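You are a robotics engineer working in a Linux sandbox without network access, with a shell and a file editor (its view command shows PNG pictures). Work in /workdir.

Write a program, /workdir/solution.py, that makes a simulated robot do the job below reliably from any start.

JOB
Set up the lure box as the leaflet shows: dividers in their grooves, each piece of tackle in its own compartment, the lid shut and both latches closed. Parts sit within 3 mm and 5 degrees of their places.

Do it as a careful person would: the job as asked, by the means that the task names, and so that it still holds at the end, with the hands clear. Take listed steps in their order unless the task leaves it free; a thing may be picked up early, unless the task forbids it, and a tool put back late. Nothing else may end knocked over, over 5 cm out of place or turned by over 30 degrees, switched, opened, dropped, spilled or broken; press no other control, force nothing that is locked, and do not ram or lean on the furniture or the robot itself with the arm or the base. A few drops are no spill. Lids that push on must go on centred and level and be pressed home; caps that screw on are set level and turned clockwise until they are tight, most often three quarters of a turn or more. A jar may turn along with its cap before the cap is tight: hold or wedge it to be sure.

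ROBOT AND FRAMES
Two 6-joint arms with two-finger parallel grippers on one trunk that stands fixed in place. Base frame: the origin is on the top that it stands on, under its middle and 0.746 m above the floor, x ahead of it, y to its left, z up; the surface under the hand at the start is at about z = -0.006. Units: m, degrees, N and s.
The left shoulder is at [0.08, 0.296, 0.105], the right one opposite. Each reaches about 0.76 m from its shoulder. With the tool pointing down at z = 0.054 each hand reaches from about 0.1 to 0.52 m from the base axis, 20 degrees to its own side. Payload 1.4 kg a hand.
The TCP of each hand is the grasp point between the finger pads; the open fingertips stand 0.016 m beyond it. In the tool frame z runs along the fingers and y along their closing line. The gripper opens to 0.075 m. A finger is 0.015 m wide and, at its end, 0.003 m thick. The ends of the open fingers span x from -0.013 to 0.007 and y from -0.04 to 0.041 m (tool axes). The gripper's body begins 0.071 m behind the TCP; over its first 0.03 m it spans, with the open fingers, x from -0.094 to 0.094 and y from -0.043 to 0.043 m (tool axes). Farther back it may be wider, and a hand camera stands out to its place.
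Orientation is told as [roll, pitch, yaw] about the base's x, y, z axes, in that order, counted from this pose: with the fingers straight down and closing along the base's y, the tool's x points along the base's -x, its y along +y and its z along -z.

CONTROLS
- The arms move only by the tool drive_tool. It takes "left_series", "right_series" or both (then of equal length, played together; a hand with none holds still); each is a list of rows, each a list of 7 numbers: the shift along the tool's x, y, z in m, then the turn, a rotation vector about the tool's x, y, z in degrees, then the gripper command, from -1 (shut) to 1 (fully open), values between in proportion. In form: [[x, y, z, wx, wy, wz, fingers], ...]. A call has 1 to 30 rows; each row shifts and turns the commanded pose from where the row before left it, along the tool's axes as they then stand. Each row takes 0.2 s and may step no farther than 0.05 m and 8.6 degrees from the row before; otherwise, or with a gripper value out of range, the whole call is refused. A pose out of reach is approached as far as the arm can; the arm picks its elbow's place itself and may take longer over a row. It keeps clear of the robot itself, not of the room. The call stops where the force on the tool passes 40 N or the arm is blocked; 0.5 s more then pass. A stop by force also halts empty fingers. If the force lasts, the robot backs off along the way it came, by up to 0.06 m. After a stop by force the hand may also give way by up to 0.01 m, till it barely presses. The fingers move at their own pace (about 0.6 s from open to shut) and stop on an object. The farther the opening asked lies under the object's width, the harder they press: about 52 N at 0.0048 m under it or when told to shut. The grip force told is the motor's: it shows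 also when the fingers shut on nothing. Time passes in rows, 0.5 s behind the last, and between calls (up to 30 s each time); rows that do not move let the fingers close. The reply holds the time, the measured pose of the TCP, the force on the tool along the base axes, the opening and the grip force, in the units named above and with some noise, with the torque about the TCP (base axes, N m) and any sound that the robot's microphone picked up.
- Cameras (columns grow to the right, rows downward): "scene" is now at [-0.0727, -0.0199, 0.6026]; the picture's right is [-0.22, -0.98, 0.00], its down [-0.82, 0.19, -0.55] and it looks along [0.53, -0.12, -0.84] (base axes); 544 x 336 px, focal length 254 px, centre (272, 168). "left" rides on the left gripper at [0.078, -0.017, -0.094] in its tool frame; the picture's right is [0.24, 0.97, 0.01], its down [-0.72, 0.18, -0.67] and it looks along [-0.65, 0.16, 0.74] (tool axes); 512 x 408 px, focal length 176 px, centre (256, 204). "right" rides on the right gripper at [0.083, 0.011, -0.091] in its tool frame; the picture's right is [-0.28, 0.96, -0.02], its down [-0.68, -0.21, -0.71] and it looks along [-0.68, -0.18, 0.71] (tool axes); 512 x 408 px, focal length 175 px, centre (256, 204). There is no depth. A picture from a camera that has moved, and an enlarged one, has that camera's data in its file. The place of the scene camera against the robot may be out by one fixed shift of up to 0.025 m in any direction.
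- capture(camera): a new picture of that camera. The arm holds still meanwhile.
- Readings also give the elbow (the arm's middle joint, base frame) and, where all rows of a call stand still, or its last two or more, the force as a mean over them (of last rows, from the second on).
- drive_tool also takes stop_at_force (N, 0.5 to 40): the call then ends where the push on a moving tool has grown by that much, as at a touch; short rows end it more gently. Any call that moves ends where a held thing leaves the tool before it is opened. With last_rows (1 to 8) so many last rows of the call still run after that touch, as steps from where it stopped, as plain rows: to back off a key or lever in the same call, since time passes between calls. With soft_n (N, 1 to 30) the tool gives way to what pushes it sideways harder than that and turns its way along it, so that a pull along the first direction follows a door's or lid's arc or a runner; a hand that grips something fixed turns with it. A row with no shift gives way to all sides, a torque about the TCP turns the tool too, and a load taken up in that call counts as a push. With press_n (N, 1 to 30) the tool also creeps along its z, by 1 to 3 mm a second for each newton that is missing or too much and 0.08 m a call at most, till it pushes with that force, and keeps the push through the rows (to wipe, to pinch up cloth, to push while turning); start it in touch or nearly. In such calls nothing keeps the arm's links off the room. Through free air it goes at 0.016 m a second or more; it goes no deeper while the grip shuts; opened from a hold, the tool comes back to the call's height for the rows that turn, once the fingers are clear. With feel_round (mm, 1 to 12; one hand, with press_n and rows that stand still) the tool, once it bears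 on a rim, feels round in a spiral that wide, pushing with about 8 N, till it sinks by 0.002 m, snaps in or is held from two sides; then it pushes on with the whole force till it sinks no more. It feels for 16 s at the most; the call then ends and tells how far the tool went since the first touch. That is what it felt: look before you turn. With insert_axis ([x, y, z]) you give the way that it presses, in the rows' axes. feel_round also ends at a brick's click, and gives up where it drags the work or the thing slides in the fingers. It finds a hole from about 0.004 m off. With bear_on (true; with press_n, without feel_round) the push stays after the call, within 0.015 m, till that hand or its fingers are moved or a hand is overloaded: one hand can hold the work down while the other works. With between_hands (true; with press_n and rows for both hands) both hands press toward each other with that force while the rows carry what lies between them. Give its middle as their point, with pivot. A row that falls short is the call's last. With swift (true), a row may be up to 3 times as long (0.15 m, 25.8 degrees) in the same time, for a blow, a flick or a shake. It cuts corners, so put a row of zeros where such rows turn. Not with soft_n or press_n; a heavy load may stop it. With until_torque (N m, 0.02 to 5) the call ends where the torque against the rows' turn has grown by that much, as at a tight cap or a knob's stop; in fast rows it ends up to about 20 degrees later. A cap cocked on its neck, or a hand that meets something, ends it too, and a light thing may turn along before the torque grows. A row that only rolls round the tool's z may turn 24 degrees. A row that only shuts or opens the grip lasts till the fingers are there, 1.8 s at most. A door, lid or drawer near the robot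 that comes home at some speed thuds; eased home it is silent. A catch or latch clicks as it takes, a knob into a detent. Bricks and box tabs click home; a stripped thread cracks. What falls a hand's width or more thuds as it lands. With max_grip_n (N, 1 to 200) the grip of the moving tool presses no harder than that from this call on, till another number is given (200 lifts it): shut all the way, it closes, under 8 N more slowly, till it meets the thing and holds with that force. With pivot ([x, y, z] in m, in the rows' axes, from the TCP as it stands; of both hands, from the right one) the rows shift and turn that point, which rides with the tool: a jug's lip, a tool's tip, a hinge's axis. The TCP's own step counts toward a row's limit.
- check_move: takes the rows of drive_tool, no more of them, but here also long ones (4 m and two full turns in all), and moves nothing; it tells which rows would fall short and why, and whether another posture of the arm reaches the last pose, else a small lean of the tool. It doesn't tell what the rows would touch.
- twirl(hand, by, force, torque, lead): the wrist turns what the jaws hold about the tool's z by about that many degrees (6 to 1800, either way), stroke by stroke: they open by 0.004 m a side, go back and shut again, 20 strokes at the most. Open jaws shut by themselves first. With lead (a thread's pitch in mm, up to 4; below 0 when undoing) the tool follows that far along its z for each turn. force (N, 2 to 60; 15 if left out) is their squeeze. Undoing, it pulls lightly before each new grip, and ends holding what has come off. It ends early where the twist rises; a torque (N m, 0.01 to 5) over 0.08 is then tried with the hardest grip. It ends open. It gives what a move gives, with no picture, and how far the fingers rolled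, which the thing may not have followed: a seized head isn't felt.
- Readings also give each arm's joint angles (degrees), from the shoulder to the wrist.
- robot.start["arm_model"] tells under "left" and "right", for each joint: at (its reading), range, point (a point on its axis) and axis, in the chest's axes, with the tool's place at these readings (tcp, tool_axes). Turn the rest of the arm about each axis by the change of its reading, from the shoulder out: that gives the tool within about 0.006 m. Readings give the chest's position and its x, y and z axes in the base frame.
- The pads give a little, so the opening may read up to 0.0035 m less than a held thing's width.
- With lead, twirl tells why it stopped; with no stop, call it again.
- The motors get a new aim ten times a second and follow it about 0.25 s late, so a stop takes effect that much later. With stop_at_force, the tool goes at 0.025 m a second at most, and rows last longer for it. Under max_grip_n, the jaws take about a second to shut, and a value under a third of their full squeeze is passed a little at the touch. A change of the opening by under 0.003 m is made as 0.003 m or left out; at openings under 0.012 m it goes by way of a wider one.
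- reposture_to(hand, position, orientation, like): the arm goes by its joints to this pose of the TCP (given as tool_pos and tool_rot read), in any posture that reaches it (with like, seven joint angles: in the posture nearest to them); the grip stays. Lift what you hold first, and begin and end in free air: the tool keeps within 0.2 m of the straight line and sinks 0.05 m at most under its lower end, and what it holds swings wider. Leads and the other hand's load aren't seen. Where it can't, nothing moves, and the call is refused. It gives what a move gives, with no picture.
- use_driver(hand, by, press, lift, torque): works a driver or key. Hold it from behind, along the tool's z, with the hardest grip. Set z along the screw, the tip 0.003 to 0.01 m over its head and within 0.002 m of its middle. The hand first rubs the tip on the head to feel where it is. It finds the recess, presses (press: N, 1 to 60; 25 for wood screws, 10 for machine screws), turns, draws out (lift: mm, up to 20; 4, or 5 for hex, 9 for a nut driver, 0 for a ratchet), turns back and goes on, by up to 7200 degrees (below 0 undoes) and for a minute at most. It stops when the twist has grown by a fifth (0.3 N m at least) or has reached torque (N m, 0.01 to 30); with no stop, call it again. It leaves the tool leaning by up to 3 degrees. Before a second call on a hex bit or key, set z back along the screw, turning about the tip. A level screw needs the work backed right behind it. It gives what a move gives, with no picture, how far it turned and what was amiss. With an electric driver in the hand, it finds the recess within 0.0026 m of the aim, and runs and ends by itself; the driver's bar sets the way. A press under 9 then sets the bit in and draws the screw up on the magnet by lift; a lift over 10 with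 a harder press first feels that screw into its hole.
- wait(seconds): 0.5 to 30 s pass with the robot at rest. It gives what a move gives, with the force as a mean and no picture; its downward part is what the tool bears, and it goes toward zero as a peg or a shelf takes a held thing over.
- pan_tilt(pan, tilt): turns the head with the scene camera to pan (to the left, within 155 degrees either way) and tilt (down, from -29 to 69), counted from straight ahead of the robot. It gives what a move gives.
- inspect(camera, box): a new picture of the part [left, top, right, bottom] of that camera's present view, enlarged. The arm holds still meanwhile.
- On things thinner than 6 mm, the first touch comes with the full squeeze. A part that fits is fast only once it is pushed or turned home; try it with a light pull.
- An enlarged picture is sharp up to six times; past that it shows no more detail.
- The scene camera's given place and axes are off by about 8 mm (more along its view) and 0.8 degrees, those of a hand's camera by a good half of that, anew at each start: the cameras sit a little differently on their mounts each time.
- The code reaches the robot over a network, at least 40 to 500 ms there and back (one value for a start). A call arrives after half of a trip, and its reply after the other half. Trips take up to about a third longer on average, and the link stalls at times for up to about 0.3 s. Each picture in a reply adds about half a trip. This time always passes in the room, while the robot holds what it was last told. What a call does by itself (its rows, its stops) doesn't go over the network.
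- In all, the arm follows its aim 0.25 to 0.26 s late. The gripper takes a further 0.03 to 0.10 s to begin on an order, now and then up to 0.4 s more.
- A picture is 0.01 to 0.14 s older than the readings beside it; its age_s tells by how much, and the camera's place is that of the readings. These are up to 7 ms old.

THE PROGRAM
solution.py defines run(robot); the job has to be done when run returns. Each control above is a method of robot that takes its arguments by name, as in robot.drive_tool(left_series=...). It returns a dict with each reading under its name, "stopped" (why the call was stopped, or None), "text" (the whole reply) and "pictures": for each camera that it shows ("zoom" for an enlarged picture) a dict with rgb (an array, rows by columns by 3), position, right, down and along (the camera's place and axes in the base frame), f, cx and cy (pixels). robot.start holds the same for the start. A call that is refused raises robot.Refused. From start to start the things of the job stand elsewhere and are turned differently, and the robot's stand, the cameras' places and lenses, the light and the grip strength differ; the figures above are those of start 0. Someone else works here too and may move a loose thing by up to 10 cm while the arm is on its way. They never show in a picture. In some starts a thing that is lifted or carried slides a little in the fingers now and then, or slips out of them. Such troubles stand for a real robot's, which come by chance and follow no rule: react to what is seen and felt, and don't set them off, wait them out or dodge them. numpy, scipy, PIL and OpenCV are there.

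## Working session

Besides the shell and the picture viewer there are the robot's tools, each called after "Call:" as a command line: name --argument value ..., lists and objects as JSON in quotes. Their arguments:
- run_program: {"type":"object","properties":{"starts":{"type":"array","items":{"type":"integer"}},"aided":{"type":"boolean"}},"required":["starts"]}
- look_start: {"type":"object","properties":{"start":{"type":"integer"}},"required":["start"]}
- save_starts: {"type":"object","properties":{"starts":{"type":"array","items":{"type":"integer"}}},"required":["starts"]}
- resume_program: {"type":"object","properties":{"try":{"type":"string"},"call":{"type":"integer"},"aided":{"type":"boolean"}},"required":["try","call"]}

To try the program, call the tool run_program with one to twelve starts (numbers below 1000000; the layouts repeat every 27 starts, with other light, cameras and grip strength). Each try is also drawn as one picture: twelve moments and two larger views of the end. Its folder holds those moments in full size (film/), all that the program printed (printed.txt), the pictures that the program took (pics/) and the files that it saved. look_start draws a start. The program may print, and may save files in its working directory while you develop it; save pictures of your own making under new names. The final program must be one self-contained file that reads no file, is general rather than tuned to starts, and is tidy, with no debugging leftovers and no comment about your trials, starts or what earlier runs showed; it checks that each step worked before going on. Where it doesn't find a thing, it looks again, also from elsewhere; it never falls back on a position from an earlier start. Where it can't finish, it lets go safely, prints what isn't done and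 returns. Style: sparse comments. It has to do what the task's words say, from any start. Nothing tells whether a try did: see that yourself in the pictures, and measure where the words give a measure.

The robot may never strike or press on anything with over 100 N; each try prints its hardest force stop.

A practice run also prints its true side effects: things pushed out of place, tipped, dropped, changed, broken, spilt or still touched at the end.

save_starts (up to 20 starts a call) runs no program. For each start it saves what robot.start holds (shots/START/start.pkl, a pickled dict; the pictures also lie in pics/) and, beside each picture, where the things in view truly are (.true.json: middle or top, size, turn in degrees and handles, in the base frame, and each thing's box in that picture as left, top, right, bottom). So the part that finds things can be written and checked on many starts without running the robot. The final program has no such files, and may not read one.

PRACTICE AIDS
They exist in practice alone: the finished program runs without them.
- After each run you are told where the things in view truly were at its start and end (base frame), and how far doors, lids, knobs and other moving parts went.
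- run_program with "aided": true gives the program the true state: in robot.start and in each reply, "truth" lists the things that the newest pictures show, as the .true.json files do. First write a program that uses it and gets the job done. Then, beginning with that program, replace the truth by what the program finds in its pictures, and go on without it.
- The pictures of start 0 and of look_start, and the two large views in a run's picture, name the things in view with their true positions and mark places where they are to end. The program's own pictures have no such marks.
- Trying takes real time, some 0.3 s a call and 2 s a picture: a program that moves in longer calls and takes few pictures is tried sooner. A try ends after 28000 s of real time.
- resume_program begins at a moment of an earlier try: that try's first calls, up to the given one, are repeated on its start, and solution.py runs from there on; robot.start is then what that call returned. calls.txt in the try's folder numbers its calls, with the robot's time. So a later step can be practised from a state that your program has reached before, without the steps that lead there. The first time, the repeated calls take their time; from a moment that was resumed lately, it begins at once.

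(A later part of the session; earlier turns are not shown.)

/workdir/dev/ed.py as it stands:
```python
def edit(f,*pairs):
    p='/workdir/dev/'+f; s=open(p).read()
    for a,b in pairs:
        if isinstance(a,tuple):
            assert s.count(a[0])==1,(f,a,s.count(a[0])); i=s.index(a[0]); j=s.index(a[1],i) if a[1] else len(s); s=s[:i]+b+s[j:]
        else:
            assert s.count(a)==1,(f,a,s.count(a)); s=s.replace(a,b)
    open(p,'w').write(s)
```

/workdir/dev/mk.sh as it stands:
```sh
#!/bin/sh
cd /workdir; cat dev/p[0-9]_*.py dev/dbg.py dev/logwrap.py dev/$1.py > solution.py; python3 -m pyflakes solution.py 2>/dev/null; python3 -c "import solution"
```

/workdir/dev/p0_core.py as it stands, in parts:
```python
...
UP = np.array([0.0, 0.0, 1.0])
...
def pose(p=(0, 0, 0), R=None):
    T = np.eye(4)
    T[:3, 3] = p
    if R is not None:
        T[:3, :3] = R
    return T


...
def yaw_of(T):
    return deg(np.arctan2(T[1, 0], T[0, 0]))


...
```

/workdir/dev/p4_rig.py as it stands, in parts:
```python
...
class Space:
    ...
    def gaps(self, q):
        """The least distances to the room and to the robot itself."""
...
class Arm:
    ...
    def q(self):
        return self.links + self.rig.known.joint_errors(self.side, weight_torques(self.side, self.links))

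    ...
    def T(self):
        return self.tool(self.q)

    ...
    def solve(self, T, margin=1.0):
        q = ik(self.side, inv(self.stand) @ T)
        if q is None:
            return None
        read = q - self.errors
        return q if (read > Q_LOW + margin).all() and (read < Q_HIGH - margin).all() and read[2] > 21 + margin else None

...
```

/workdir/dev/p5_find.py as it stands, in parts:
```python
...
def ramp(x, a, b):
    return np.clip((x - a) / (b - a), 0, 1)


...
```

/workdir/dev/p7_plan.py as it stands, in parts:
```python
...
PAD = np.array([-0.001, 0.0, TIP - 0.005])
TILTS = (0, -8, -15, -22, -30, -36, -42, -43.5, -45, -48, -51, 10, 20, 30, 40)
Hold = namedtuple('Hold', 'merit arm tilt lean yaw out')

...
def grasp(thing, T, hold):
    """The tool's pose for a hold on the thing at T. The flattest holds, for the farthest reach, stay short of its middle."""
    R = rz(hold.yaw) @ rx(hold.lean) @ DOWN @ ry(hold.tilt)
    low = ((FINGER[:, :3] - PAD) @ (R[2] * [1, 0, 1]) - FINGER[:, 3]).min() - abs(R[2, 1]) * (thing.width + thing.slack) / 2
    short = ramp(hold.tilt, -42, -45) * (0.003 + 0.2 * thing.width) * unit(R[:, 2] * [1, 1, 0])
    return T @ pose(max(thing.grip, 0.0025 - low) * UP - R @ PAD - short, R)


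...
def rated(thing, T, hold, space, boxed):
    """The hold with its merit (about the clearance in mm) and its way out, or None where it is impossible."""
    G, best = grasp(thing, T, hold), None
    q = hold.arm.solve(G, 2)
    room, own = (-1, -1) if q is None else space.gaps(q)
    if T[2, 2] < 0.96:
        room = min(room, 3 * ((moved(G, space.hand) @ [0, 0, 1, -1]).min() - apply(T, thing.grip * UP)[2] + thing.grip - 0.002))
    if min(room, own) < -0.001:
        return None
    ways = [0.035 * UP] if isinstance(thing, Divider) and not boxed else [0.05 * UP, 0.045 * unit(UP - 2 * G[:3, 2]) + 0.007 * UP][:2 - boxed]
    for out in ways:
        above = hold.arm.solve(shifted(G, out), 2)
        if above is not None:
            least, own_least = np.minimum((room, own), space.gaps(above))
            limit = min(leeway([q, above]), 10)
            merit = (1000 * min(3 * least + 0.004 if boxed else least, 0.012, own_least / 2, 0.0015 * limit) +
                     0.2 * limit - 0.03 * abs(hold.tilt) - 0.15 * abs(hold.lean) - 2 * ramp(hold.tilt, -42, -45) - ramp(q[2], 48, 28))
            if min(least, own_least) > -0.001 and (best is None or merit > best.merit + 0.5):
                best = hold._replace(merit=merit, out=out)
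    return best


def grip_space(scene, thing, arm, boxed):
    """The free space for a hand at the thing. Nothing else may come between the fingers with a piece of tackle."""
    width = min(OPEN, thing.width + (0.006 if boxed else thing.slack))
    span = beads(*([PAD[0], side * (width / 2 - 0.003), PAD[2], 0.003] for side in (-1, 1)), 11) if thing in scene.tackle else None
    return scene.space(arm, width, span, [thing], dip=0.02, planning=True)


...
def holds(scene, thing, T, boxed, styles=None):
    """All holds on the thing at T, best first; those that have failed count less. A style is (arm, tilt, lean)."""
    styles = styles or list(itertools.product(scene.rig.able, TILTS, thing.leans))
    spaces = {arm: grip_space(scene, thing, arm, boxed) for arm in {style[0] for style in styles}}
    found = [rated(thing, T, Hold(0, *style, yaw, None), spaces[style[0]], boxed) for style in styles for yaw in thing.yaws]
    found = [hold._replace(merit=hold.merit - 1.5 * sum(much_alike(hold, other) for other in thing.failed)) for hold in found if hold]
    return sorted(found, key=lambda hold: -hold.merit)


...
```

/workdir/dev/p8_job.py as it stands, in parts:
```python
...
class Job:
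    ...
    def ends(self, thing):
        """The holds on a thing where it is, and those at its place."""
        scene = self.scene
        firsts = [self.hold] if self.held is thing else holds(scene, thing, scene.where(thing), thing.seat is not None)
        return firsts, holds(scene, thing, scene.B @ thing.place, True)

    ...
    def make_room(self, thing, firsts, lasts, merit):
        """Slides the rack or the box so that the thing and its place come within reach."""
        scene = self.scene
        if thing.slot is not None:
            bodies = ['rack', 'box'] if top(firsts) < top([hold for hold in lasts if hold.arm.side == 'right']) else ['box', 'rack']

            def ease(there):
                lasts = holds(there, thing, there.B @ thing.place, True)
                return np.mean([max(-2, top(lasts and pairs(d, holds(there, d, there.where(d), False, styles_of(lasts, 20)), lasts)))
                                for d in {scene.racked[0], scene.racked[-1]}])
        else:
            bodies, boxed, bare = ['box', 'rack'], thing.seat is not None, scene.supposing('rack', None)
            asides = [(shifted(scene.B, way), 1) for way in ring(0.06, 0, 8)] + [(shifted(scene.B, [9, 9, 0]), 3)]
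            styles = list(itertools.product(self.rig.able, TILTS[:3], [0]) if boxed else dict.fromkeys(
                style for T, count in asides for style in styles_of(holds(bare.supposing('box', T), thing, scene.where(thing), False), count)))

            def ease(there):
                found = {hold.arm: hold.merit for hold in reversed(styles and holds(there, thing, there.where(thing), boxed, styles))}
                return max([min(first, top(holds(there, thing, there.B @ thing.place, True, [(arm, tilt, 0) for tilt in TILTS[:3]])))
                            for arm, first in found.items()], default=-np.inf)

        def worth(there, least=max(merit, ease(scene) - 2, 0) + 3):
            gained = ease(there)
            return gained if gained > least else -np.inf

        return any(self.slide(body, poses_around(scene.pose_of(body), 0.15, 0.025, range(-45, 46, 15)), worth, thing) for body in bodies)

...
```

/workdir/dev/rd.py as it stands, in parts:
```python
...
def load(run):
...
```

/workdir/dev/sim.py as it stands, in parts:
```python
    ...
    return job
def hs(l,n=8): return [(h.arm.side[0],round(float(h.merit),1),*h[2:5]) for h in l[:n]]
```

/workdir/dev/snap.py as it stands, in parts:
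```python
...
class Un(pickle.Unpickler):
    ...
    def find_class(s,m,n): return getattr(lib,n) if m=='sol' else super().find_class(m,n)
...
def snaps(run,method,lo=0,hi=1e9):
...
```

```bash
cd /workdir; cat > dev/k23.py <<'E'
from snap import *
i,job,(th,)=list(snaps('041_start421','stow',530,560))[-1]; sc=job.scene
print(th.T[:3,3],yaw_of(th.T))
for arm in job.arms.values():
    sp=grip_space(sc,th,arm,False); o=[]
    for tilt in TILTS:
        for lean in (-22,-15,0,15,22):
            for yaw in (0,180):
              for skew in (0,-15,15,-30,30):
               for dx in (0,-.012,.012):
                G=grasp(th,th.T@pose([dx,0,0]),Hold(0,arm,tilt,lean,yaw+skew,None)); q=arm.solve(G,2)
                if q is not None: o.append((int(min(sp.gaps(q))*1e3),tilt,lean,yaw,skew,dx))
    for key in sorted({(abs(a[2]),abs(a[4]),abs(a[5])) for a in o}):
        print(arm.side,key,sorted([a for a in o if (abs(a[2]),abs(a[4]),abs(a[5]))==key])[::-1][:2])
E
cd dev; time python3 k23.py; python3 - <<'E'
import pickle
L=pickle.load(open('/workdir/dev/layouts.pkl','rb'))
print(type(L), list(L)[:5] if isinstance(L,dict) else L[0])
for s in (16,124,232):
    if s in L: print(s,L[s])
E
```

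```text
[ 0.0687  0.1451 -0.0001] -164.41041642017893
right (0, 0, 0) [(-3, -8, 0, 180, 0, 0), (-4, -45, 0, 180, 0, 0)]
right (0, 0, 0.012) [(0, -42, 0, 180, 0, 0.012), (-2, -36, 0, 180, 0, 0.012)]
right (0, 15, 0) [(1, -43.5, 0, 180, 15, 0), (-1, -42, 0, 180, 15, 0)]
right (0, 15, 0.012) [(10, -36, 0, 180, 15, 0.012), (5, 10, 0, 0, 15, 0.012)]
right (0, 30, 0) [(0, -30, 0, 180, 30, 0), (-4, -8, 0, 0, -30, 0)]
right (0, 30, 0.012) [(5, -22, 0, 180, 30, 0.012), (4, -30, 0, 180, 30, 0.012)]
right (15, 0, 0) [(-3, -42, 15, 180, 0, 0), (-5, -36, 15, 180, 0, 0)]
right (15, 0, 0.012) [(6, -36, 15, 180, 0, 0.012), (4, -30, 15, 180, 0, 0.012)]
right (15, 15, 0) [(3, -36, 15, 180, 15, 0), (0, -30, 15, 180, 15, 0)]
right (15, 15, 0.012) [(13, -30, 15, 180, 15, 0.012), (13, -36, 15, 180, 15, 0.012)]
right (15, 30, 0) [(0, -36, -15, 180, 30, 0), (-2, -30, -15, 180, 30, 0)]
right (15, 30, 0.012) [(13, -30, -15, 180, 30, 0.012), (4, -36, -15, 180, 30, 0.012)]
right (22, 0, 0) [(1, -36, 22, 180, 0, 0), (0, -30, 22, 180, 0, 0)]
right (22, 0, 0.012) [(10, -30, 22, 180, 0, 0.012), (7, -22, 22, 180, 0, 0.012)]
right (22, 15, 0) [(9, -36, 22, 180, 15, 0), (6, -30, 22, 180, 15, 0)]
right (22, 15, 0.012) [(14, -30, 22, 180, 15, 0.012), (10, -22, 22, 180, 15, 0.012)]
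right (22, 30, 0) [(2, -36, -22, 180, 30, 0), (-2, -45, -22, 0, -30, 0)]
right (22, 30, 0.012) [(12, -30, -22, 180, 30, 0.012), (-1, -45, -22, 0, -30, 0.012)]
left (0, 0, 0) [(-2, 40, 0, 0, 0, 0), (-4, 30, 0, 0, 0, 0)]
left (0, 0, 0.012) [(5, 30, 0, 0, 0, 0.012), (2, 40, 0, 0, 0, 0.012)]
left (0, 15, 0) [(-2, 0, 0, 0, 15, 0), (-4, -8, 0, 0, 15, 0)]
left (0, 15, 0.012) [(7, 0, 0, 0, 15, 0.012), (5, -8, 0, 0, 15, 0.012)]
left (0, 30, 0) [(8, 0, 0, 0, 30, 0), (5, -8, 0, 0, 30, 0)]
left (0, 30, 0.012) [(16, -8, 0, 0, 30, 0.012), (13, -15, 0, 0, 30, 0.012)]
left (15, 0, 0) [(-2, 40, 15, 0, 0, 0), (-3, -22, 15, 180, 0, 0)]
left (15, 0, 0.012) [(4, 30, 15, 0, 0, 0.012), (4, -22, 15, 180, 0, 0.012)]
left (15, 15, 0) [(2, 20, 15, 0, 15, 0), (2, 0, -15, 0, 15, 0)]
left (15, 15, 0.012) [(10, 10, 15, 0, 15, 0.012), (8, -8, -15, 0, 15, 0.012)]
left (15, 30, 0) [(9, 0, -15, 0, 30, 0), (8, -8, -15, 0, 30, 0)]
left (15, 30, 0.012) [(15, -15, -15, 0, 30, 0.012), (13, -22, -15, 0, 30, 0.012)]
left (22, 0, 0) [(1, -22, 22, 180, 0, 0), (0, -8, 22, 180, 0, 0)]
left (22, 0, 0.012) [(7, -15, 22, 180, 0, 0.012), (5, 30, 22, 0, 0, 0.012)]
left (22, 15, 0) [(4, -8, -22, 0, 15, 0), (3, 20, 22, 0, 15, 0)]
left (22, 15, 0.012) [(10, -15, -22, 0, 15, 0.012), (8, -22, -22, 0, 15, 0.012)]
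left (22, 30, 0) [(11, -8, -22, 0, 30, 0), (10, 0, -22, 0, 30, 0)]
left (22, 30, 0.012) [(17, -15, -22, 0, 30, 0.012), (15, -22, -22, 0, 30, 0.012)]
<class 'dict'> [0, 1, 2, 3, 4]
16 {'B': array([[ 0.4539905 ,  0.89100652,  0.        ,  0.31578201],
       [-0.89100652,  0.4539905 ,  0.        , -0.12209202],
       [ 0.        ,  0.        ,  1.        ,  0.        ],
       [ 0.        ,  0.        ,  0.        ,  1.        ]]), 'items': [('divider', array([[ 0.0348995 ,  0.99939083,  0.        ,  0.227     ],
       [-0.99939083,  0.0348995 ,  0.        , -0.36      ],
       [ 0.        ,  0.        ,  1.        ,  0.025     ],
       [ 0.        ,  0.        ,  0.        ,  1.        ]])), ('divider', array([[ 0.0348995 ,  0.99939083,  0.        ,  0.242     ],
       [-0.99939083,  0.0348995 ,  0.        , -0.393     ],
       [ 0.        ,  0.        ,  1.        ,  0.025     ],
       [ 0.        ,  0.        ,  0.        ,  1.        ]])), ('divider', array([[ 0.0348995 ,  0.99939083,  0.        ,  0.244     ],
       [-0.99939083,  0.0348995 ,  0.        , -0.427     ],
       [ 0.        ,  0.        ,  1.        ,  0.025     ],
       [ 0.        ,  0.        ,  0.        ,  1.        ]])), ('divider', array([[ 0.0348995 ,  0.99939083,  0.        ,  0.245     ],
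       [-0.99939083,  0.0348995 ,  0.        , -0.461     ],
       [ 0.        ,  0.        ,  1.        ,  0.025     ],
       [ 0.        ,  0.        ,  0.        ,  1.        ]])), ('divider', array([[ 0.01745241,  0.9998477 ,  0.        ,  0.262     ],
       [-0.9998477 ,  0.01745241,  0.        , -0.494     ],
       [ 0.        ,  0.        ,  1.        ,  0.025     ],
       [ 0.        ,  0.        ,  0.        ,  1.        ]])), ('divider', array([[ 0.0348995 ,  0.99939083,  0.        ,  0.247     ],
       [-0.99939083,  0.0348995 ,  0.        , -0.529     ],
       [ 0.        ,  0.        ,  1.        ,  0.025     ],
       [ 0.        ,  0.        ,  0.        ,  1.        ]])), ('round bobber', array([[ 0.9945219 ,  0.10452846,  0.        ,  0.044     ],
       [-0.10452846,  0.9945219 ,  0.        , -0.085     ],
       [ 0.        ,  0.        ,  1.        ,  0.017     ],
       [ 0.        ,  0.        ,  0.        ,  1.        ]])), ('split shot tub', array([[-0.99862953,  0.05233596,  0.        ,  0.389     ],
       [-0.05233596, -0.99862953,  0.        , -0.494     ],
       [ 0.        ,  0.        ,  1.        ,  0.014     ],
       [ 0.        ,  0.        ,  0.        ,  1.        ]])), ('round bobber', array([[-0.8571673 ,  0.51503807,  0.        ,  0.189     ],
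       [-0.51503807, -0.8571673 ,  0.        , -0.185     ],
       [ 0.        ,  0.        ,  1.        ,  0.017     ],
       [ 0.        ,  0.        ,  0.        ,  1.        ]])), ('swivel tub', array([[-0.10452846, -0.9945219 ,  0.        ,  0.436     ],
       [ 0.9945219 , -0.10452846,  0.        , -0.277     ],
       [ 0.        ,  0.        ,  1.        ,  0.014     ],
       [ 0.        ,  0.        ,  0.        ,  1.        ]])), ('leader spool', array([[ 0.74314483,  0.66913061,  0.        ,  0.52      ],
       [-0.66913061,  0.74314483,  0.        , -0.49      ],
       [ 0.        ,  0.        ,  1.        ,  0.009     ],
       [ 0.        ,  0.        ,  0.        ,  1.        ]])), ('small crankbait', array([[ 0.93969262,  0.34202014,  0.        ,  0.165     ],
       [-0.34202014,  0.93969262,  0.        ,  0.09      ],
       [ 0.        ,  0.        ,  1.        ,  0.009     ],
       [ 0.        ,  0.        ,  0.        ,  1.        ]])), ('small crankbait', array([[ 0.88294759, -0.46947156,  0.        ,  0.275     ],
       [ 0.46947156,  0.88294759,  0.        ,  0.15      ],
       [ 0.        ,  0.        ,  1.        ,  0.009     ],
       [ 0.        ,  0.        ,  0.        ,  1.        ]])), ('small crankbait', array([[-0.9612617 ,  0.27563736,  0.        ,  0.063     ],
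       [-0.27563736, -0.9612617 ,  0.        ,  0.14      ],
       [ 0.        ,  0.        ,  1.        ,  0.009     ],
       [ 0.        ,  0.        ,  0.        ,  1.        ]])), ('divider block', array([[ 0.0348995 ,  0.99939083,  0.        ,  0.244     ],
       [-0.99939083,  0.0348995 ,  0.        , -0.443     ],
       [ 0.        ,  0.        ,  1.        ,  0.009     ],
       [ 0.        ,  0.        ,  0.        ,  1.        ]]))]}
124 {'B': array([[ 0.4539905 ,  0.89100652,  0.        ,  0.31578201],
       [-0.89100652,  0.4539905 ,  0.        , -0.12209202],
       [ 0.        ,  0.        ,  1.        , -0.005     ],
       [ 0.        ,  0.        ,  0.        ,  1.        ]]), 'items': [('divider', array([[ 0.0348995 ,  0.99939083,  0.        ,  0.227     ],
       [-0.99939083,  0.0348995 ,  0.        , -0.36      ],
       [ 0.        ,  0.        ,  1.        ,  0.02      ],
       [ 0.        ,  0.        ,  0.        ,  1.        ]])), ('divider', array([[ 0.0348995 ,  0.99939083,  0.        ,  0.242     ],
       [-0.99939083,  0.0348995 ,  0.        , -0.393     ],
       [ 0.        ,  0.        ,  1.        ,  0.02      ],
       [ 0.        ,  0.        ,  0.        ,  1.        ]])), ('divider', array([[ 0.0348995 ,  0.99939083,  0.        ,  0.244     ],
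       [-0.99939083,  0.0348995 ,  0.        , -0.427     ],
       [ 0.        ,  0.        ,  1.        ,  0.02      ],
       [ 0.        ,  0.        ,  0.        ,  1.        ]])), ('divider', array([[ 0.0348995 ,  0.99939083,  0.        ,  0.245     ],
       [-0.99939083,  0.0348995 ,  0.        , -0.461     ],
       [ 0.        ,  0.        ,  1.        ,  0.02      ],
       [ 0.        ,  0.        ,  0.        ,  1.        ]])), ('divider', array([[ 0.01745241,  0.9998477 ,  0.        ,  0.262     ],
       [-0.9998477 ,  0.01745241,  0.        , -0.494     ],
       [ 0.        ,  0.        ,  1.        ,  0.02      ],
       [ 0.        ,  0.        ,  0.        ,  1.        ]])), ('divider', array([[ 0.0348995 ,  0.99939083,  0.        ,  0.247     ],
       [-0.99939083,  0.0348995 ,  0.        , -0.529     ],
       [ 0.        ,  0.        ,  1.        ,  0.02      ],
       [ 0.        ,  0.        ,  0.        ,  1.        ]])), ('round bobber', array([[ 0.9945219 ,  0.10452846,  0.        ,  0.044     ],
       [-0.10452846,  0.9945219 ,  0.        , -0.085     ],
       [ 0.        ,  0.        ,  1.        ,  0.012     ],
       [ 0.        ,  0.        ,  0.        ,  1.        ]])), ('split shot tub', array([[-0.99862953,  0.05233596,  0.        ,  0.389     ],
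       [-0.05233596, -0.99862953,  0.        , -0.494     ],
       [ 0.        ,  0.        ,  1.        ,  0.009     ],
       [ 0.        ,  0.        ,  0.        ,  1.        ]])), ('round bobber', array([[-0.8571673 ,  0.51503807,  0.        ,  0.189     ],
       [-0.51503807, -0.8571673 ,  0.        , -0.185     ],
       [ 0.        ,  0.        ,  1.        ,  0.012     ],
       [ 0.        ,  0.        ,  0.        ,  1.        ]])), ('swivel tub', array([[-0.10452846, -0.9945219 ,  0.        ,  0.436     ],
       [ 0.9945219 , -0.10452846,  0.        , -0.277     ],
       [ 0.        ,  0.        ,  1.        ,  0.009     ],
       [ 0.        ,  0.        ,  0.        ,  1.        ]])), ('leader spool', array([[ 0.74314483,  0.66913061,  0.        ,  0.52      ],
       [-0.66913061,  0.74314483,  0.        , -0.49      ],
       [ 0.        ,  0.        ,  1.        ,  0.004     ],
       [ 0.        ,  0.        ,  0.        ,  1.        ]])), ('small crankbait', array([[ 0.93969262,  0.34202014,  0.        ,  0.165     ],
       [-0.34202014,  0.93969262,  0.        ,  0.09      ],
       [ 0.        ,  0.        ,  1.        ,  0.004     ],
       [ 0.        ,  0.        ,  0.        ,  1.        ]])), ('small crankbait', array([[ 0.88294759, -0.46947156,  0.        ,  0.275     ],
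       [ 0.46947156,  0.88294759,  0.        ,  0.15      ],
       [ 0.        ,  0.        ,  1.        ,  0.004     ],
       [ 0.        ,  0.        ,  0.        ,  1.        ]])), ('small crankbait', array([[-0.9612617 ,  0.27563736,  0.        ,  0.063     ],
       [-0.27563736, -0.9612617 ,  0.        ,  0.14      ],
       [ 0.        ,  0.        ,  1.        ,  0.004     ],
       [ 0.        ,  0.        ,  0.        ,  1.        ]])), ('divider block', array([[ 0.0348995 ,  0.99939083,  0.        ,  0.244     ],
       [-0.99939083,  0.0348995 ,  0.        , -0.443     ],
       [ 0.        ,  0.        ,  1.        ,  0.004     ],
       [ 0.        ,  0.        ,  0.        ,  1.        ]]))]}
real	0m2.542s
user	0m2.598s
sys	0m0.080s
```

```bash
cd /workdir/dev; grep -n "hold\[\|Hold(\|\.lean\|leans" p*.py sim.py snap.py | grep -v "^p7_plan.py:.*latch"; cat snap.py
```

```text
p6_scene.py:38:    squeeze, slack, leans, alike, fair, good, failed = 15, 0.014, (0,), True, 0.25, 0.35, ()
p6_scene.py:68:    width, height, grip, leans = 0.031, 0.034, 0.0145, (0, -20, 20)
p6_scene.py:103:    width, height, grip, level, yaws, turns, alike, leans = 0.019, 0.018, 0.009, 0.01, (0, 180), 16, False, (0, -15, 15)
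p7_plan.py:17:    R = rz(hold.yaw) @ rx(hold.lean) @ DOWN @ ry(hold.tilt)
p7_plan.py:45:                     0.2 * limit - 0.03 * abs(hold.tilt) - 0.15 * abs(hold.lean) - 2 * ramp(hold.tilt, -42, -45) - ramp(q[2], 48, 28))
p7_plan.py:64:    styles = styles or list(itertools.product(scene.rig.able, TILTS, thing.leans))
p7_plan.py:66:    found = [rated(thing, T, Hold(0, *style, yaw, None), spaces[style[0]], boxed) for style in styles for yaw in thing.yaws]
p7_plan.py:73:    styles = list(dict.fromkeys(hold[1:4] for hold in found))
p7_plan.py:84:        return hold[1:4 if thing.alike else 5]
p7_plan.py:218:    for lean, yaw, tilt in itertools.product(leans, yaws, range(-40, 41, 10)):
p7_plan.py:219:        yield 0.15 * abs(tilt) + 0.4 * abs(lean - leans[0]) + 2 * abs(np.sin(rad(yaw))), (x, lean, yaw, tilt)
p8_job.py:265:        log('take', thing.name, hold.merit, hold.arm.side, hold[2:5], again and again.merit, 'moved', local(before, T), check(self, thing, T))
p8_job.py:494:        log('SLIDE', body, plan.merit, local(scene.pose_of(body), plan.goal), plan.hold[2:5], plan.hold.merit, [t.name for t in plan.in_the_way])
"""snap.py run... : replays runs with their own code, pickles the Job at the entry of chosen methods.
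snaps(run, method) then yields (call, job, args) made of the PRESENT code, wired to the logged replies."""
import sys,io,types,pickle,importlib.util,contextlib
import lib
from lib import *
METHODS='sight sight_held stow locate check_seats shut_lid close_latch recover keep survey fit_divider sight_box find_box put_back'.split()
class Pk(pickle.Pickler):
    def persistent_id(s,o):
        if isinstance(o,(types.FunctionType,Replay,types.GeneratorType,itertools.chain)) or type(o).__name__ in('View','Shape'): return 'x'
        if isinstance(o,np.ndarray) and o.size>1e5: return 'x'
class Un(pickle.Unpickler):
    def persistent_load(s,i): return None
    def find_class(s,m,n): return getattr(lib,n) if m=='sol' else super().find_class(m,n)
class Truthful(Replay):
    last_text=''
    @property
    def seen_truth(s):
        now=[]; k=s.i
        while k>0 and not(now and s.L[k][1]=='drive_tool'): now+=(s.L[k][3].get('truth') or [])*bool(s.L[k][3].get('pictures')); k-=1
        return dict(now=now,**{'box':t for t in now if t['name']=='lure box'})
def make(run,until=1500):
    spec=importlib.util.spec_from_file_location('sol',f'/workdir/runs/{run}/solution.py'); S=importlib.util.module_from_spec(spec); sys.modules['sol']=S; spec.loader.exec_module(S)
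    R=Replay(run); R.L=R.L[:until]; R.__dict__.update(seen_truth=None,last_text=''); out=[]
    for m in METHODS:
        def new(self,*a,m=m,old=getattr(S.Job,m,None)):
            f=io.BytesIO(); Pk(f).dump((self,a)); out.append((m,R.i,f.getvalue()))
            for e in R.L[1:max(1,R.i-30)]:
                for p in e[3].get('pictures',{}).values(): p.pop('rgb',0)
            return old(self,*a)
        setattr(S.Job,m,new)
    try:
        with contextlib.redirect_stdout(io.StringIO()): S.run(R)
    except Replay.End: pass
    pickle.dump(out,open(f'/workdir/runs/{run}/snaps.pkl','wb')); print(run,R.i,len(R.L),len(out))
def snaps(run,method,lo=0,hi=1e9):
    if not os.path.exists(f'/workdir/runs/{run}/snaps.pkl'): make(run)
    R=Truthful(run); fresh={t.name:t for t in tackle_list()}
    for m,i,b in pickle.load(open(f'/workdir/runs/{run}/snaps.pkl','rb')):
        if m==method and lo<=i<=hi:
            job,a=Un(io.BytesIO(b)).load(); R.i=i; job.rig.robot=R; job.rig.lenses=dict(R.start['pictures'])
            for t in job.scene.tackle: t.__dict__.update(fresh[t.name].__dict__)
            job.__dict__.setdefault('begun',set())
            yield i,job,a
def watch(ims,keep=lambda:True):
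    """draws every outline fit into ims"""
    old=lib.match
    def match(views,parts,T,sigma,screens=(),pivot=(0,0,0)):
        T1,q=old(views,parts,T,sigma,screens,pivot)
        for v in views if keep() else []:
            im=show(v)
            for s,at in parts: draw_shape(im,v,s,T@at,screens,(255,0,0)); draw_shape(im,v,s,T1@at,screens,(0,255,0))
            cv2.putText(im,'q%.2f'%q,(5,20),0,.6,(255,0,255),2); ims.append(im)
        return T1,q
    lib.match=match
if __name__=='__main__':
    from multiprocessing import Pool
    with Pool(2,maxtasksperchild=1) as P: P.map(make,sys.argv[1:],1)
```

```bash
cd /workdir/dev; cat p4_rig.py
```

```text
# ---------------------------------------------------------------- the robot: calibration, arms, cameras

class Trouble(Exception):
    """A step that did not work."""


BARRED = 'it would meet the robot'
RAISED = [-15, 70, 70, 0, 0]


class Calibration:
    """What is known of the box's pose and of the errors of the joints and cameras, refined picture by picture."""

    BOX, SCENE, ARM = slice(0, 4), slice(4, 13), {'left': slice(13, 33), 'right': slice(33, 53)}
    JITTER = np.array([0.08] * 6 + [0.0003] * 3 + [0.0015] * 3)

    def __init__(self, start):
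        arm = [1.5] * 3 + [2.8] * 3 + [0.04, 0.06, 0.3] + [0.006] * 3 + [0.007] * 3 + [0.02] * 3 + [0.003, 0.006]
        self.cov = np.diag(np.square([0, 0, 0.007, 0] + [0.014] * 3 + [0.006] * 3 + [0.012] * 3 + arm + arm))
        self.x, self.rough_box = np.zeros(len(self.cov)), pose([0, 0, -0.006])
        self.mount = {side: inv(fk(side, read_joints(start, side))) @ camera_pose(start['pictures'][side])
                      for side in ARM_BASE}
        # Amid the work the errors nearly cancel at the fingertips.
        for side, turn in (('left', -20), ('right', 20)):
            q = np.array([turn, 10.0, 95, 75, 0, 0])
            tips = np.array([self.tool(side, q, x)[:3, 3] for x in np.eye(len(self.x) + 1, len(self.x)) * 1e-6])
            J = (tips[:-1] - tips[-1]).T / 1e-6
            self.cov -= self.cov @ J.T @ np.linalg.inv(J @ self.cov @ J.T + np.eye(3) * 0.004 ** 2) @ J @ self.cov

    def box(self, x=None):
        b = (self.x if x is None else x)[self.BOX]
        return nudged(self.rough_box, [b[0], b[1], b[2], 0, 0, b[3]])

    def joint_errors(self, side, torques, x=None):
        a = (self.x if x is None else x)[self.ARM[side]]
        return a[:6] + np.r_[0, a[6:9], 0, 0] * torques + np.array([0, 0, 0, 0.18, 0.1, 0]) * np.tanh(torques / 0.1)

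    def stand(self, side, x=None):
        """How the arm truly stands against its nominal place."""
        a = (self.x if x is None else x)[self.ARM[side]]
        return nudged(pose(ARM_BASE[side]), [*a[15:19], a[19] - 0.015, 0]) @ pose(-ARM_BASE[side])

    def tool(self, side, q, x=None):
        return self.stand(side, x) @ fk(side, q + self.joint_errors(side, weight_torques(side, q), x))

    def hand_camera(self, side, x=None):
        return nudged(self.mount[side], (self.x if x is None else x)[self.ARM[side]][9:15])

    def camera(self, view, x=None, jitter=np.zeros(12)):
        x = self.x if x is None else x
        if view.camera == 'scene':
            s = x[self.SCENE]
            return nudged(shifted(view.told, s[:3]) @ nudged(pose(), s[3:]), jitter[6:])
        return nudged(self.tool(view.camera, view.q + jitter[:6], x) @ self.hand_camera(view.camera, x), jitter[6:])

    def reset_box(self, T):
        """Starts afresh from a rough pose; the table's height is kept."""
        free = [0, 1, 3]
        self.rough_box = pose([*T[:2, 3], self.rough_box[2, 3]], T[:3, :3])
        self.x[free], self.cov[free], self.cov[:, free] = 0, 0, 0
        self.loosen_box(0.05, 12)

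    def move_box(self, T):
        self.x[[0, 1, 3]] += gap(self.box(), T)[[0, 1, 5]]

    def loosen_box(self, shift, turn):
        self.cov[self.BOX, self.BOX] += np.diag(np.square([shift, shift, 0, rad(turn)]))

    def learn(self, view, place, bands, reach, least):
        """Takes in one picture of a known shape; place(x, jitter) is its pose in the camera."""
        n = len(self.x)
        prior = np.diag(np.r_[np.zeros(n), self.JITTER ** 2])
        prior[:n, :n] = self.cov
        step, cov, quality = fit_bands([(view, lambda y: place(self.x + y[:n], y[n:]), bands)], prior, reach)
        surprise = step @ np.linalg.solve(prior + np.eye(len(prior)) * 1e-14, step)
        quality -= 0.012 * max(0, surprise - 12)
        if quality > least:
            self.x, self.cov = self.x + step[:n], cov[:n, :n]
            view.T = self.camera(view, jitter=step[n:])
        return quality

    def learn_box(self, view, bands, reach, least=0.4):
        return self.learn(view, lambda x, jitter: inv(self.camera(view, x, jitter)) @ self.box(x), bands, reach, least)

    def learn_next(self, view, bands, count):
        """Takes in a hand's view of the box after count others. Returns its quality, or 0 where it does not fit them."""
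        for reach in ((0.025, 0.05), (0.015, 0.035), (0.012, 0.025), (0.008, 0.02))[min(count, 3)]:
            quality = self.learn_box(view, bands, reach)
            if quality > 0.4:
                return quality
        return 0.0


class Space:
    """Where one arm is free to be, with its fingers opened to width and a load (balls in the tool's frame).

    Fingers and load may come nearer to the table, at the height floor, by dip.
    """

    frame, travel = Solids(FRAME), np.array([0.01, 0.01, 0.008, 0.005, 0.004, 0.0025])

    def __init__(self, arm, blocks, floor, width, load=None, dip=0.0):
        self.side, self.stand, self.errors, self.shunned, self.solids = arm.side, arm.stand, arm.errors, arm.shunned, Solids(blocks)
        parts = hand_parts(arm.side, width)
        tips = np.vstack(parts[:2] + ([] if load is None else [load]))
        self.hand = np.vstack([tips] + parts[2:4] + [p + [0, 0, 0, 0.002] for p in parts[4:]])
        self.floor = floor - dip * (np.arange(len(self.hand) + 3) < len(tips))

    def gaps(self, q):
        """The least distances to the room and to the robot itself."""
        T, (wrist, forearm, upper) = link_parts(self.side, q, self.stand)
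        hand = np.vstack([moved(T, self.hand), wrist + [0, 0, 0, 0.005]])
        room = min((hand[:, 2] - hand[:, 3] - self.floor).min(), self.solids.clearance(hand))
        if room < -0.003:
            return room, 0.0
        own = min(1.5 * guard_gap(self.side, q - self.errors) + 0.002, self.frame.clearance(hand))
        for far in [norm((q - shunned) * self.travel) for shunned in self.shunned]:
            own = min(own - 0.003 * (far < 0.04), 0.4 * far - 0.004)
        return min(room, self.solids.clearance(np.vstack([forearm, upper[1:]])) - 0.005), own

    def clearance(self, q):
        room, own = self.gaps(q)
        return min(room, own - 0.004)

    def passes(self, a, b, need):
        """Whether the straight way between two joint settings keeps need(q) clear."""
        length, s = np.abs(b - a) @ self.travel + 1e-9, 0.0
        while s < length:
            q = a + (b - a) * s / length
            room = self.clearance(q)
            if room < need(q):
                return False
            s += max(0.008, room)
        return True

    def route(self, a, b, margin, trail=()):
        """Joint waypoints from a to b, or None. The way may be tighter near its ends and back along the trail that led to a."""
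        if self.gaps(b)[1] < -0.003:
            return None
        ends = [(q, fk(self.side, q), self.clearance(q) - 0.002) for q in (a, b)]

        def need(q):
            p = fk(self.side, q)[:3, 3]
            return min(margin, *(room + 0.15 * norm(p - T[:3, 3]) for _, T, room in ends))

        if self.passes(a, b, need):
            return [a, b]
        rng = np.random.default_rng(1)
        trees = [[(a, None)], [(b, None)]]
        for q in reversed(trail):
            if self.passes(q, trees[0][-1][0], lambda q: min(need(q), 0.005)):
                trees[0].append((q, trees[0][-1]))
        low = np.array([min(a[0], b[0]) - 25, -50, 40, 0, -50, -115])
        high = np.array([max(a[0], b[0]) + 25, 60, 130, 86, 50, 115])
        for turn in range(500):
            goal, tips = np.clip(rng.uniform(low, high), Q_LOW + 4, Q_HIGH - 4), [None, None]
            for k in (turn % 2, 1 - turn % 2):
                node = min(trees[k], key=lambda n: np.abs(n[0] - goal) @ [2, 2, 2, 1, 1, 0.5])
                while node[0] is not goal:
                    d = goal - node[0]
                    q = goal if np.abs(d).max() <= 15 else node[0] + d * 15 / np.abs(d).max()
                    if not self.passes(q, node[0], need):
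                        break
                    node = (q, node)
                    trees[k].append(node)
                tips[k], goal = node, node[0]
            if tips[0][0] is tips[1][0]:
                halves = [[], []]
                for half, node in zip(halves, tips):
                    while node:
                        half.append(node[0])
                        node = node[1]
                return self.shortened(halves[0][::-1] + halves[1][1:], need, rng)
        return None

    def shortened(self, way, need, rng):
        for _ in range(25):
            i, j = np.sort(rng.integers(len(way), size=2))
            if j > i + 1 and self.passes(way[i], way[j], need):
                way[i:j + 1] = np.linspace(way[i], way[j], j - i + 1)
        return way


class Arm:
    """One arm. Poses and joint angles are true ones; the errors of the readings and the friction are made up for."""

    PLAY = np.array([0.18, 0.05, 0.0, 0.03, 0.08, 0.05])
    STIFFNESS = rad([80, 80, 80, 10, 10, 10])
    adrift, trail = False, []  #D

    def __init__(self, rig, side):
        self.rig, self.side = rig, side
        self.command = read_pose(rig.reply, side)
        self.read = read_joints(rig.reply, side)
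        self.aim, self.links, self.sense = self.read.copy(), self.read.copy(), np.zeros(6)
        self.opening, self.calibrated, self.adrift, self.refused, self.shunned, self.trail = OPEN, False, False, None, [], []
        self.parked = np.array([-125.0, 0, 65, 75, 0, 0] if side == 'right' else [self.read[0], *RAISED])
        self.update(self.read)

    def update(self, read):
        self.read, self.width = read, self.rig.reply[self.side + '_gripper_width']
        self.links = np.clip(self.links, read - self.PLAY, read + self.PLAY)

    @property
    def q(self):
        return self.links + self.rig.known.joint_errors(self.side, weight_torques(self.side, self.links))

    @property
    def errors(self):
        return self.rig.known.joint_errors(self.side, np.array([0, 8, 5.5, 0.1, 0, 0]))

    @property
    def stand(self):
        return self.rig.known.stand(self.side)

    @property
    def T(self):
        return self.tool(self.q)

    @property
    def other(self):
        return self.rig.arms['left' if self.side == 'right' else 'right']

    def tool(self, q):
        return self.stand @ fk(self.side, q)

    def parts(self, q=None):
        T, links = link_parts(self.side, self.q if q is None else q, self.stand)
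        return [moved(T, part) for part in hand_parts(self.side, self.width)] + links

    def solve(self, T, margin=1.0):
        q = ik(self.side, inv(self.stand) @ T)
        if q is None:
            return None
        read = q - self.errors
        return q if (read > Q_LOW + margin).all() and (read < Q_HIGH - margin).all() and read[2] > 21 + margin else None

    def aim_for(self, q, sense):
        """The joint command under which the arm, coming in these senses, rests at q."""
        torques = weight_torques(self.side, q)
        friction = np.array([0.4, 0.3, 0.2, 0.6, 0.5, 0.55]) + np.array([0, 0.1, 0.12, 0.35, 0.5, 0]) * np.abs(torques)
        sag = np.array([0, 0.02, 0.02, 0.3, 0.55, 0]) * torques
        return q - self.rig.known.joint_errors(self.side, torques) + sense * (friction + self.PLAY) - sag

    def rows(self, poses):
        """Rows for these poses, rounded as the robot rounds them, and the commands before and after each."""
        rows, commands = [], [self.command]
        for T in poses:
            D = inv(commands[-1]) @ T
            shift, turn = D[:3, 3].round(4), deg(rotvec(D[:3, :3])).round(2)
            rows.append(np.r_[shift, turn, 2 * self.opening / OPEN - 1].tolist())
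            commands.append(commands[-1] @ pose(shift, rot(rad(turn))))
        return {self.side + '_series': rows}, commands

    def send(self, aims, step=0.04, rest=1, **options):
        """Drives through joint commands. Returns why the call was stopped, or None."""
        last, before = self.aim, fk(self.side, self.aim) if aims else self.command
        poses = between(self.command, before, int(apart(self.command, before) / 0.004 + 1.9))[1:]
        visited = [last] * len(poses)
        for aim in aims:
            aim = np.clip(aim, np.maximum(Q_LOW + 0.1, [-180, -180, 18, -180, -180, -180]), Q_HIGH - 0.1)
            for n in range(1, 400):
                part = [fk(self.side, q) for q in np.linspace(last, aim, n + 1)[1:]]
                moves = np.array([gap(A, B) for A, B in zip([before] + part, part)])
                if norm(moves[:, :3], axis=1).max() < step and deg(norm(moves[:, 3:], axis=1)).max() < min(8.3, step * 300):
                    break
            poses, visited = poses + part, visited + list(np.linspace(last, aim, n + 1)[1:])
            last, before = aim, part[-1]
        space = Space(self, [around(part) for part in self.other.parts()], -1.0, OPEN)
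        guard = min([guard_gap(self.side, q) for q in visited], default=1)
        tight = guard < 0.025 or any(space.gaps(q)[0] < 0.044 for q in visited[::-2])
        poses, visited = poses + [before] * rest, visited + [last] * rest
        for first in range(0, len(poses), 30):
            rows, commands = self.rows(poses[first:first + 30])
            short = tight and re.search(r'fall short: rows? (\d+)', self.rig.call('check_move', **rows)['text'])
            if short:
                log('BARRED', self.rig.robot.last_text[:200])
                self.refused = visited[first + int(short.group(1)) - 1]
                return BARRED
            reply = self.rig.call('drive_tool', **rows, **options)
            short = re.search(r'arm can: rows? (\d+).*?short by ([\d.]+) m and ([\d.]+)', reply['text'])
            self.adrift |= bool(short or reply['stopped'] or guard < 0.004)
            if reply['stopped']:
                self.command, self.aim, self.sense = read_pose(reply, self.side), self.read.copy(), np.zeros(6)
                return reply['stopped']
            if short:
                log('SHORT', short.group(0))
                A, B = commands[int(short.group(1)) - 1:][:2]
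                left = (float(short.group(2)) + 0.1 * rad(float(short.group(3)))) / (norm(gap(A, B).reshape(2, 3), axis=1) @ [1, 0.1] + 1e-6)
                self.command, self.aim, self.sense = nudged(A, gap(A, B) * max(0, 1 - left)), self.read.copy(), np.zeros(6)
                self.refused = visited[first + int(short.group(1)) - 1]
                return BARRED
            self.command, self.aim = commands[-1], visited[first + len(commands) - 2]
        return None

    def anchor(self):
        """Rows count from the robot's last command. This sets it anew, where rows may have been cut short."""
        turn = Rotation.from_matrix(self.command[:3, :3] @ DOWN.T).as_euler('xyz', degrees=True).round(1)
        self.command, self.adrift = pose(self.command[:3, 3].round(4), rz(turn[2]) @ ry(turn[1]) @ rx(turn[0]) @ DOWN), False
        self.rig.call('reposture_to', hand=self.side, position=self.command[:3, 3].tolist(), orientation=turn.tolist(),
                      like=self.rig.reply[self.side + '_joint angles'])

    def follow(self, way, step=0.04, **options):
        aims, last = [], self.q
        passed = np.vstack([last] + [np.linspace(a, b, 40) for a, b in zip([last] + way, way)])
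        for q in way:
            going = np.abs(q - last) > 0.06
            self.sense = np.where(going, np.sign(q - last), self.sense)
            last = np.where(going, q, last)
            aims.append(self.aim_for(q, self.sense))
        stopped = self.send(aims, step, **options)
        if stopped == BARRED:
            self.shunned.append(passed[np.argmin(norm((passed - self.refused) * Space.travel, axis=1))])
        return stopped

    def glide(self, *poses, step=0.01, start=None, **options):
        """Moves along straight lines through these poses, as far as they are in reach."""
        way = []
        for A, B in zip((self.T if start is None else start,) + poses, poses):
            move = gap(A, B)
            n = int(max(norm(move[:3]) / 0.008, deg(norm(move[3:])) / 3)) + 1
            way += [self.solve(nudged(A, move * k / n), -3.0) for k in range(1, n + 1)]
        return self.follow(list(itertools.takewhile(lambda q: q is not None, way)), step, **options)

    def settle(self, T, within=0.0007, tries=5):
        """Works off what the friction has left of a move. Returns the distance that remains."""
        for attempt in range(tries + 1):
            miss = gap(self.T, T)
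            if attempt == tries or max(norm(miss[:3]), norm(miss[3:]) / 15) < within * (1 + attempt / tries):
                return norm(miss[:3])
            weight = np.array([1, 1, 1, 0.08, 0.08, 0.08])
            J = jacobian(self.side, self.q) * weight[:, None]
            moving = np.ones(6, bool)
            for least in (0.05, 0.1, None):
                turn = np.linalg.solve((J * moving).T @ (J * moving) + np.eye(6) * 0.0004 ** 2, (J * moving).T @ (weight * miss))
                if least:
                    moving &= np.abs(turn) > least
            sense = np.where(moving, np.sign(turn), self.sense)
            usual = self.aim_for(self.q + turn, sense)
            aim = np.where(sense == self.sense, np.clip(self.aim + turn, usual - 0.7, usual + 0.7), usual - 0.15 * sense)
            self.sense = sense
            if self.send([aim]):
                return norm(gap(self.T, T)[:3])

    def give(self, q, point, force):
        """By how much the joints yield when a point of the tool pushes with this force."""
        return deg(jacobian(self.side, q)).T @ np.r_[force, np.cross(fk(self.side, q)[:3, :3] @ point, force)] / self.STIFFNESS

    def press(self, T, point, force):
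        """Stays at T while a point of the tool pushes with this force. The soft joints are loaded so that it does not skid."""
        q = self.solve(T, -5)
        q = self.q if q is None else q
        give = self.give(q, point, force)
        self.sense = np.where(np.abs(give * self.STIFFNESS) > 1, np.sign(give), 0.0)
        aim = self.aim_for(q, self.sense)
        stopped = self.send([aim, aim + give], 0.004, rest=3)
        if stopped == BARRED:
            self.shunned.append(q)
        return stopped

    def set_fingers(self, opening, force=None):
        self.opening = float(np.clip(opening, 0, OPEN))
        self.send([], rest=1, **({} if force is None else {'max_grip_n': force}))
        for _ in range(3):
            before = self.width
            if abs(before - self.opening) < 0.001:
                break
            self.send([], rest=2)
            if abs(self.width - before) < 0.0005:
                break

    def has(self, thing):
        return self.opening == 0 and max(0.0006, 0.7 * thing.width - 0.002) < self.width < 1.2 * thing.width + 0.002


class Rig:
    def __init__(self, robot):
        self.robot, self.reply = robot, robot.start
        self.known = Calibration(robot.start)
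        self.arms = {side: Arm(self, side) for side in ('right', 'left')}
        self.lenses = dict(robot.start['pictures'])
        self.able, self.sounds = list(self.arms.values()), []

    def call(self, name, **arguments):
        reply = getattr(self.robot, name)(**arguments)
        if reply.get('heard'):
            self.sounds.append(str(reply['heard']))
        if 'right_tool_pos' in reply:
            self.reply = reply
            for arm in self.arms.values():
                arm.update(read_joints(reply, arm.side))
        return reply

    def view(self, camera, pic, white=None):
        view = View(pic, None)
        view.camera, view.told = camera, camera_pose(pic)
        if camera != 'scene':
            arm = self.arms[camera]
            arm.update(joints_near(camera, arm.read, view.told @ inv(self.known.mount[camera]), 0.5))
            view.q = arm.links
        view.T = self.known.camera(view)
        for side, arm in self.arms.items():
            for k, part in enumerate(arm.parts()):
                if side != camera or k != 6:
                    view.hide(part, 0.002 if side == camera and k < 6 else 0.008)
        for solid in FRAME:
            view.hide(corners(solid))
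        view.white = table_colour(view) if white is None else white
        return view

    def wide(self, camera):
        self.lenses[camera] = self.call('capture', camera=camera)['pictures'][camera]
        return self.view(camera, self.lenses[camera])

    def turn_head(self, pan, tilt):
        self.call('pan_tilt', pan=float(np.clip(pan, -150, 150)), tilt=float(np.clip(tilt, 0, 68)))
        return self.wide('scene')

    def close_up(self, whole, points, tiles=1):
        """An enlarged picture of these points in the latest wide view, put together from up to so many tiles."""
        left, top, w, h = cv2.boundingRect(whole.paint(np.zeros_like(whole.hidden), points))
        span, middle = np.array([w, h]), np.array([left + w / 2, top + h / 2])
        grids = [np.array([i, j]) for i in (1, 2, 3) for j in (1, 2, 3) if i * j <= tiles]
        grid = min(grids, key=lambda g: max(1 / 6, ((span / g + 2) / whole.size).max()) * g.prod() ** 0.15)
        share = max(((span / grid + 2) / whole.size).max(), 1 / 6)
        if min(w, h) < 2 or share > 0.85:
            return whole
        size = np.round(whole.size * share).astype(int)
        total = np.minimum((size - 2) * grid + 2, whole.size)
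        corner = np.clip(np.round(middle - total / 2), 0, whole.size - total).astype(int)
        mosaic = None
        for i, j in np.ndindex(*grid):
            at = corner + (total - size) * [i, j] // np.maximum(grid - 1, 1)
            tile = self.call('inspect', camera=whole.camera, box=np.r_[at, at + size].tolist())['pictures']['zoom']
            gain = (whole.rgb[at[1]:at[1] + size[1], at[0]:at[0] + size[0]].mean((0, 1)) + 1) / (np.mean(tile['rgb'], (0, 1)) + 1)
            if mosaic is None:
                shape = tuple((total * tile['f'] / whole.f).astype(int))
                mosaic = dict(tile, rgb=np.zeros(shape[::-1] + (3,), np.float32))
            A = np.float32([[1, 0, mosaic['cx'] - tile['cx']], [0, 1, mosaic['cy'] - tile['cy']]])
            here = cv2.warpAffine(np.ones(tile['rgb'].shape[:2], np.float32), A, shape) > 0.01
            mosaic['rgb'][here] = cv2.warpAffine(np.float32(tile['rgb'] * gain), A, shape, borderMode=cv2.BORDER_REPLICATE)[here]
        view = self.view(whole.camera, mosaic, whole.white)
        view.T = whole.T @ inv(whole.told) @ view.told
        return view
```

```bash
cd /workdir/dev; python3 - <<'E'
from ed import edit
edit('p7_plan.py',
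("'merit arm tilt lean yaw out'","'merit arm tilt lean shift yaw out'"),
("    return T @ pose(max(thing.grip, 0.0025 - low) * UP - R @ PAD - short, R)","    return T @ pose([hold.shift, 0, max(thing.grip, 0.0025 - low)] - R @ PAD - short, R)"),
("""            merit = (1000 * min(3 * least + 0.004 if boxed else least, 0.012, own_least / 2, 0.0015 * limit) +
                     0.2 * limit - 0.03 * abs(hold.tilt) - 0.15 * abs(hold.lean) - 2 * ramp(hold.tilt, -42, -45) - ramp(q[2], 48, 28))
""","""            awkward = 0.03 * abs(hold.tilt) + 0.15 * abs(hold.lean) + 300 * abs(hold.shift) + 2 * ramp(hold.tilt, -42, -45)
            merit = (1000 * min(3 * least + 0.004 if boxed else least, 0.012, own_least / 2, 0.0015 * limit) +
                     0.2 * limit - awkward - ramp(q[2], 48, 28))
"""),
("A style is (arm, tilt, lean).","A style is (arm, tilt, lean, shift)."),
("itertools.product(scene.rig.able, TILTS, thing.leans))","itertools.product(scene.rig.able, TILTS, thing.leans, thing.shifts[:1 if boxed else None]))"),
("hold[1:4] for hold in found","hold[1:5] for hold in found"),
("hold[1:4 if thing.alike else 5]","hold[1:5 if thing.alike else 6]"))
edit('p8_job.py',("hold.arm.side, hold[2:5]","hold.arm.side, hold[2:6]"),("plan.hold[2:5]","plan.hold[2:6]"),
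("TILTS[:3], [0]) if boxed","TILTS[:3], [0], [0]) if boxed"),("(arm, tilt, 0) for tilt","(arm, tilt, 0, 0) for tilt"))
edit('p6_scene.py',
("    squeeze, slack, leans, alike, fair, good, failed = 15, 0.014, (0,), True, 0.25, 0.35, ()","    squeeze, slack, leans, shifts, alike, fair, good, failed = 15, 0.014, (0,), (0,), True, 0.25, 0.35, ()"),
("""    width, height, grip, level, yaws, turns, alike, leans = 0.019, 0.018, 0.009, 0.01, (0, 180), 16, False, (0, -15, 15)
    fair, good = 0.17, 0.27
""","""    width, height, grip, level, yaws, turns, alike = 0.019, 0.018, 0.009, 0.01, (0, 180), 16, False
    leans, shifts, fair, good = (0, -15, 15, -23, 23), (0, -0.014, 0.014), 0.17, 0.27
"""))
edit('snap.py',("    def find_class(s,m,n): return","    def find_class(s,m,n):\n        if n=='Hold': return OldHold\n        return"),
("class Un(","class OldHold:\n    def __new__(c,*a): return Hold(*(a if len(a)==7 else a[:4]+(0,)+a[4:]))\nclass Un("))
E
cat > k23.py <<'E'
from sim import *
import time
i,job,(th,)=list(snaps('041_start421','stow',530,560))[-1]; sc=job.scene
for T in (th.T,pose([.063,.14,th.T[2,3]],th.T[:3,:3])):
    th.T=T; t=time.time(); f,l=job.ends(th); print(time.time()-t,[(h.arm.side[0],round(float(h.merit),1),*h[2:6]) for h in f[:12]])
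E
python3 k23.py; sed -i 's/\*h\[2:5\])/*h[2:6])/' sim.py; time python3 sim.py 0,1 232 216 221 225 241 266
```

```text
0.5073344707489014 [('l', 0.4, 30, 0, 0.014, 0), ('l', -0.4, 20, 0, 0.014, 0), ('l', -0.8, 40, 0, 0.014, 0), ('r', -0.9, -22, 23, 0.014, 180), ('l', -2.0, -8, -23, 0, 0), ('l', -2.0, 30, 15, 0.014, 0), ('l', -2.1, 0, 0, 0.014, 0), ('r', -2.2, -15, 23, 0.014, 180), ('l', -2.5, 0, 23, 0, 180), ('l', -2.6, -15, 23, 0, 180), ('l', -2.6, 10, 0, 0.014, 0), ('l', -2.7, -15, -23, 0, 0)]
0.5776870250701904 [('l', 3.4, 40, 0, 0, 0), ('l', 3.4, 30, 0, 0, 0), ('l', 3.1, 30, 15, 0.014, 0), ('r', 3.0, -15, 23, 0.014, 180), ('l', 2.4, 30, 23, 0.014, 0), ('r', 2.0, -22, 15, 0.014, 180), ('l', 2.0, 20, 15, 0.014, 0), ('l', 1.8, 30, 0, 0.014, 0), ('l', 1.7, -8, 0, 0.014, 0), ('r', 1.7, -8, 23, 0.014, 180), ('r', 1.5, -30, 15, 0.014, 180), ('r', 1.5, -22, 23, 0, 180)]
232 0 26s wc tight stop | tl calleft
216 0 32s d5 S:rack | yb stop | st stop | bc calleft | wc stop | bb S:rack
225 0 61s rb S:box stop calleft stop | yb stop | bc stop | wc stop | bb S:box
241 0 35s oc stop | bc calleft
266 0 42s d4 S:rack | d6 S:rack | rb stop | st stop | yb tight stop | st stop | wc stop | bb S:rack | tl calleft
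221 0 165s d4 no:box S:rack stop S:box calleft | rb S:box stop | oc stop | bc stop | wc T: way for the right arm S:box | bb S:box | bb S:rack
232 1 34s d6 S:rack | tl calleft
216 1 34s d5 S:rack | yb stop | st stop | bc calleft | wc stop | bb S:rack
225 1 72s rb S:box stop calleft stop | yb stop | bc stop | wc stop | bb S:box
221 1 122s d4 no:box S:rack stop calleft | d5 S:rack stop | d6 S:box | rb stop | oc stop | wc S:box | bb S:box | bb S:rack
241 1 35s st stop | st calleft | ls (moved) T:ol is not where it was | oc stop
266 1 43s d4 S:rack | d6 S:rack | rb stop | st stop | yb tight stop | st stop | wc stop | bb S:rack | tl calleft
real	6m13.616s
user	11m42.759s
sys	0m0.701s
```

```bash
cd /workdir; dev/mk.sh r10
```

```text
(no output)
```

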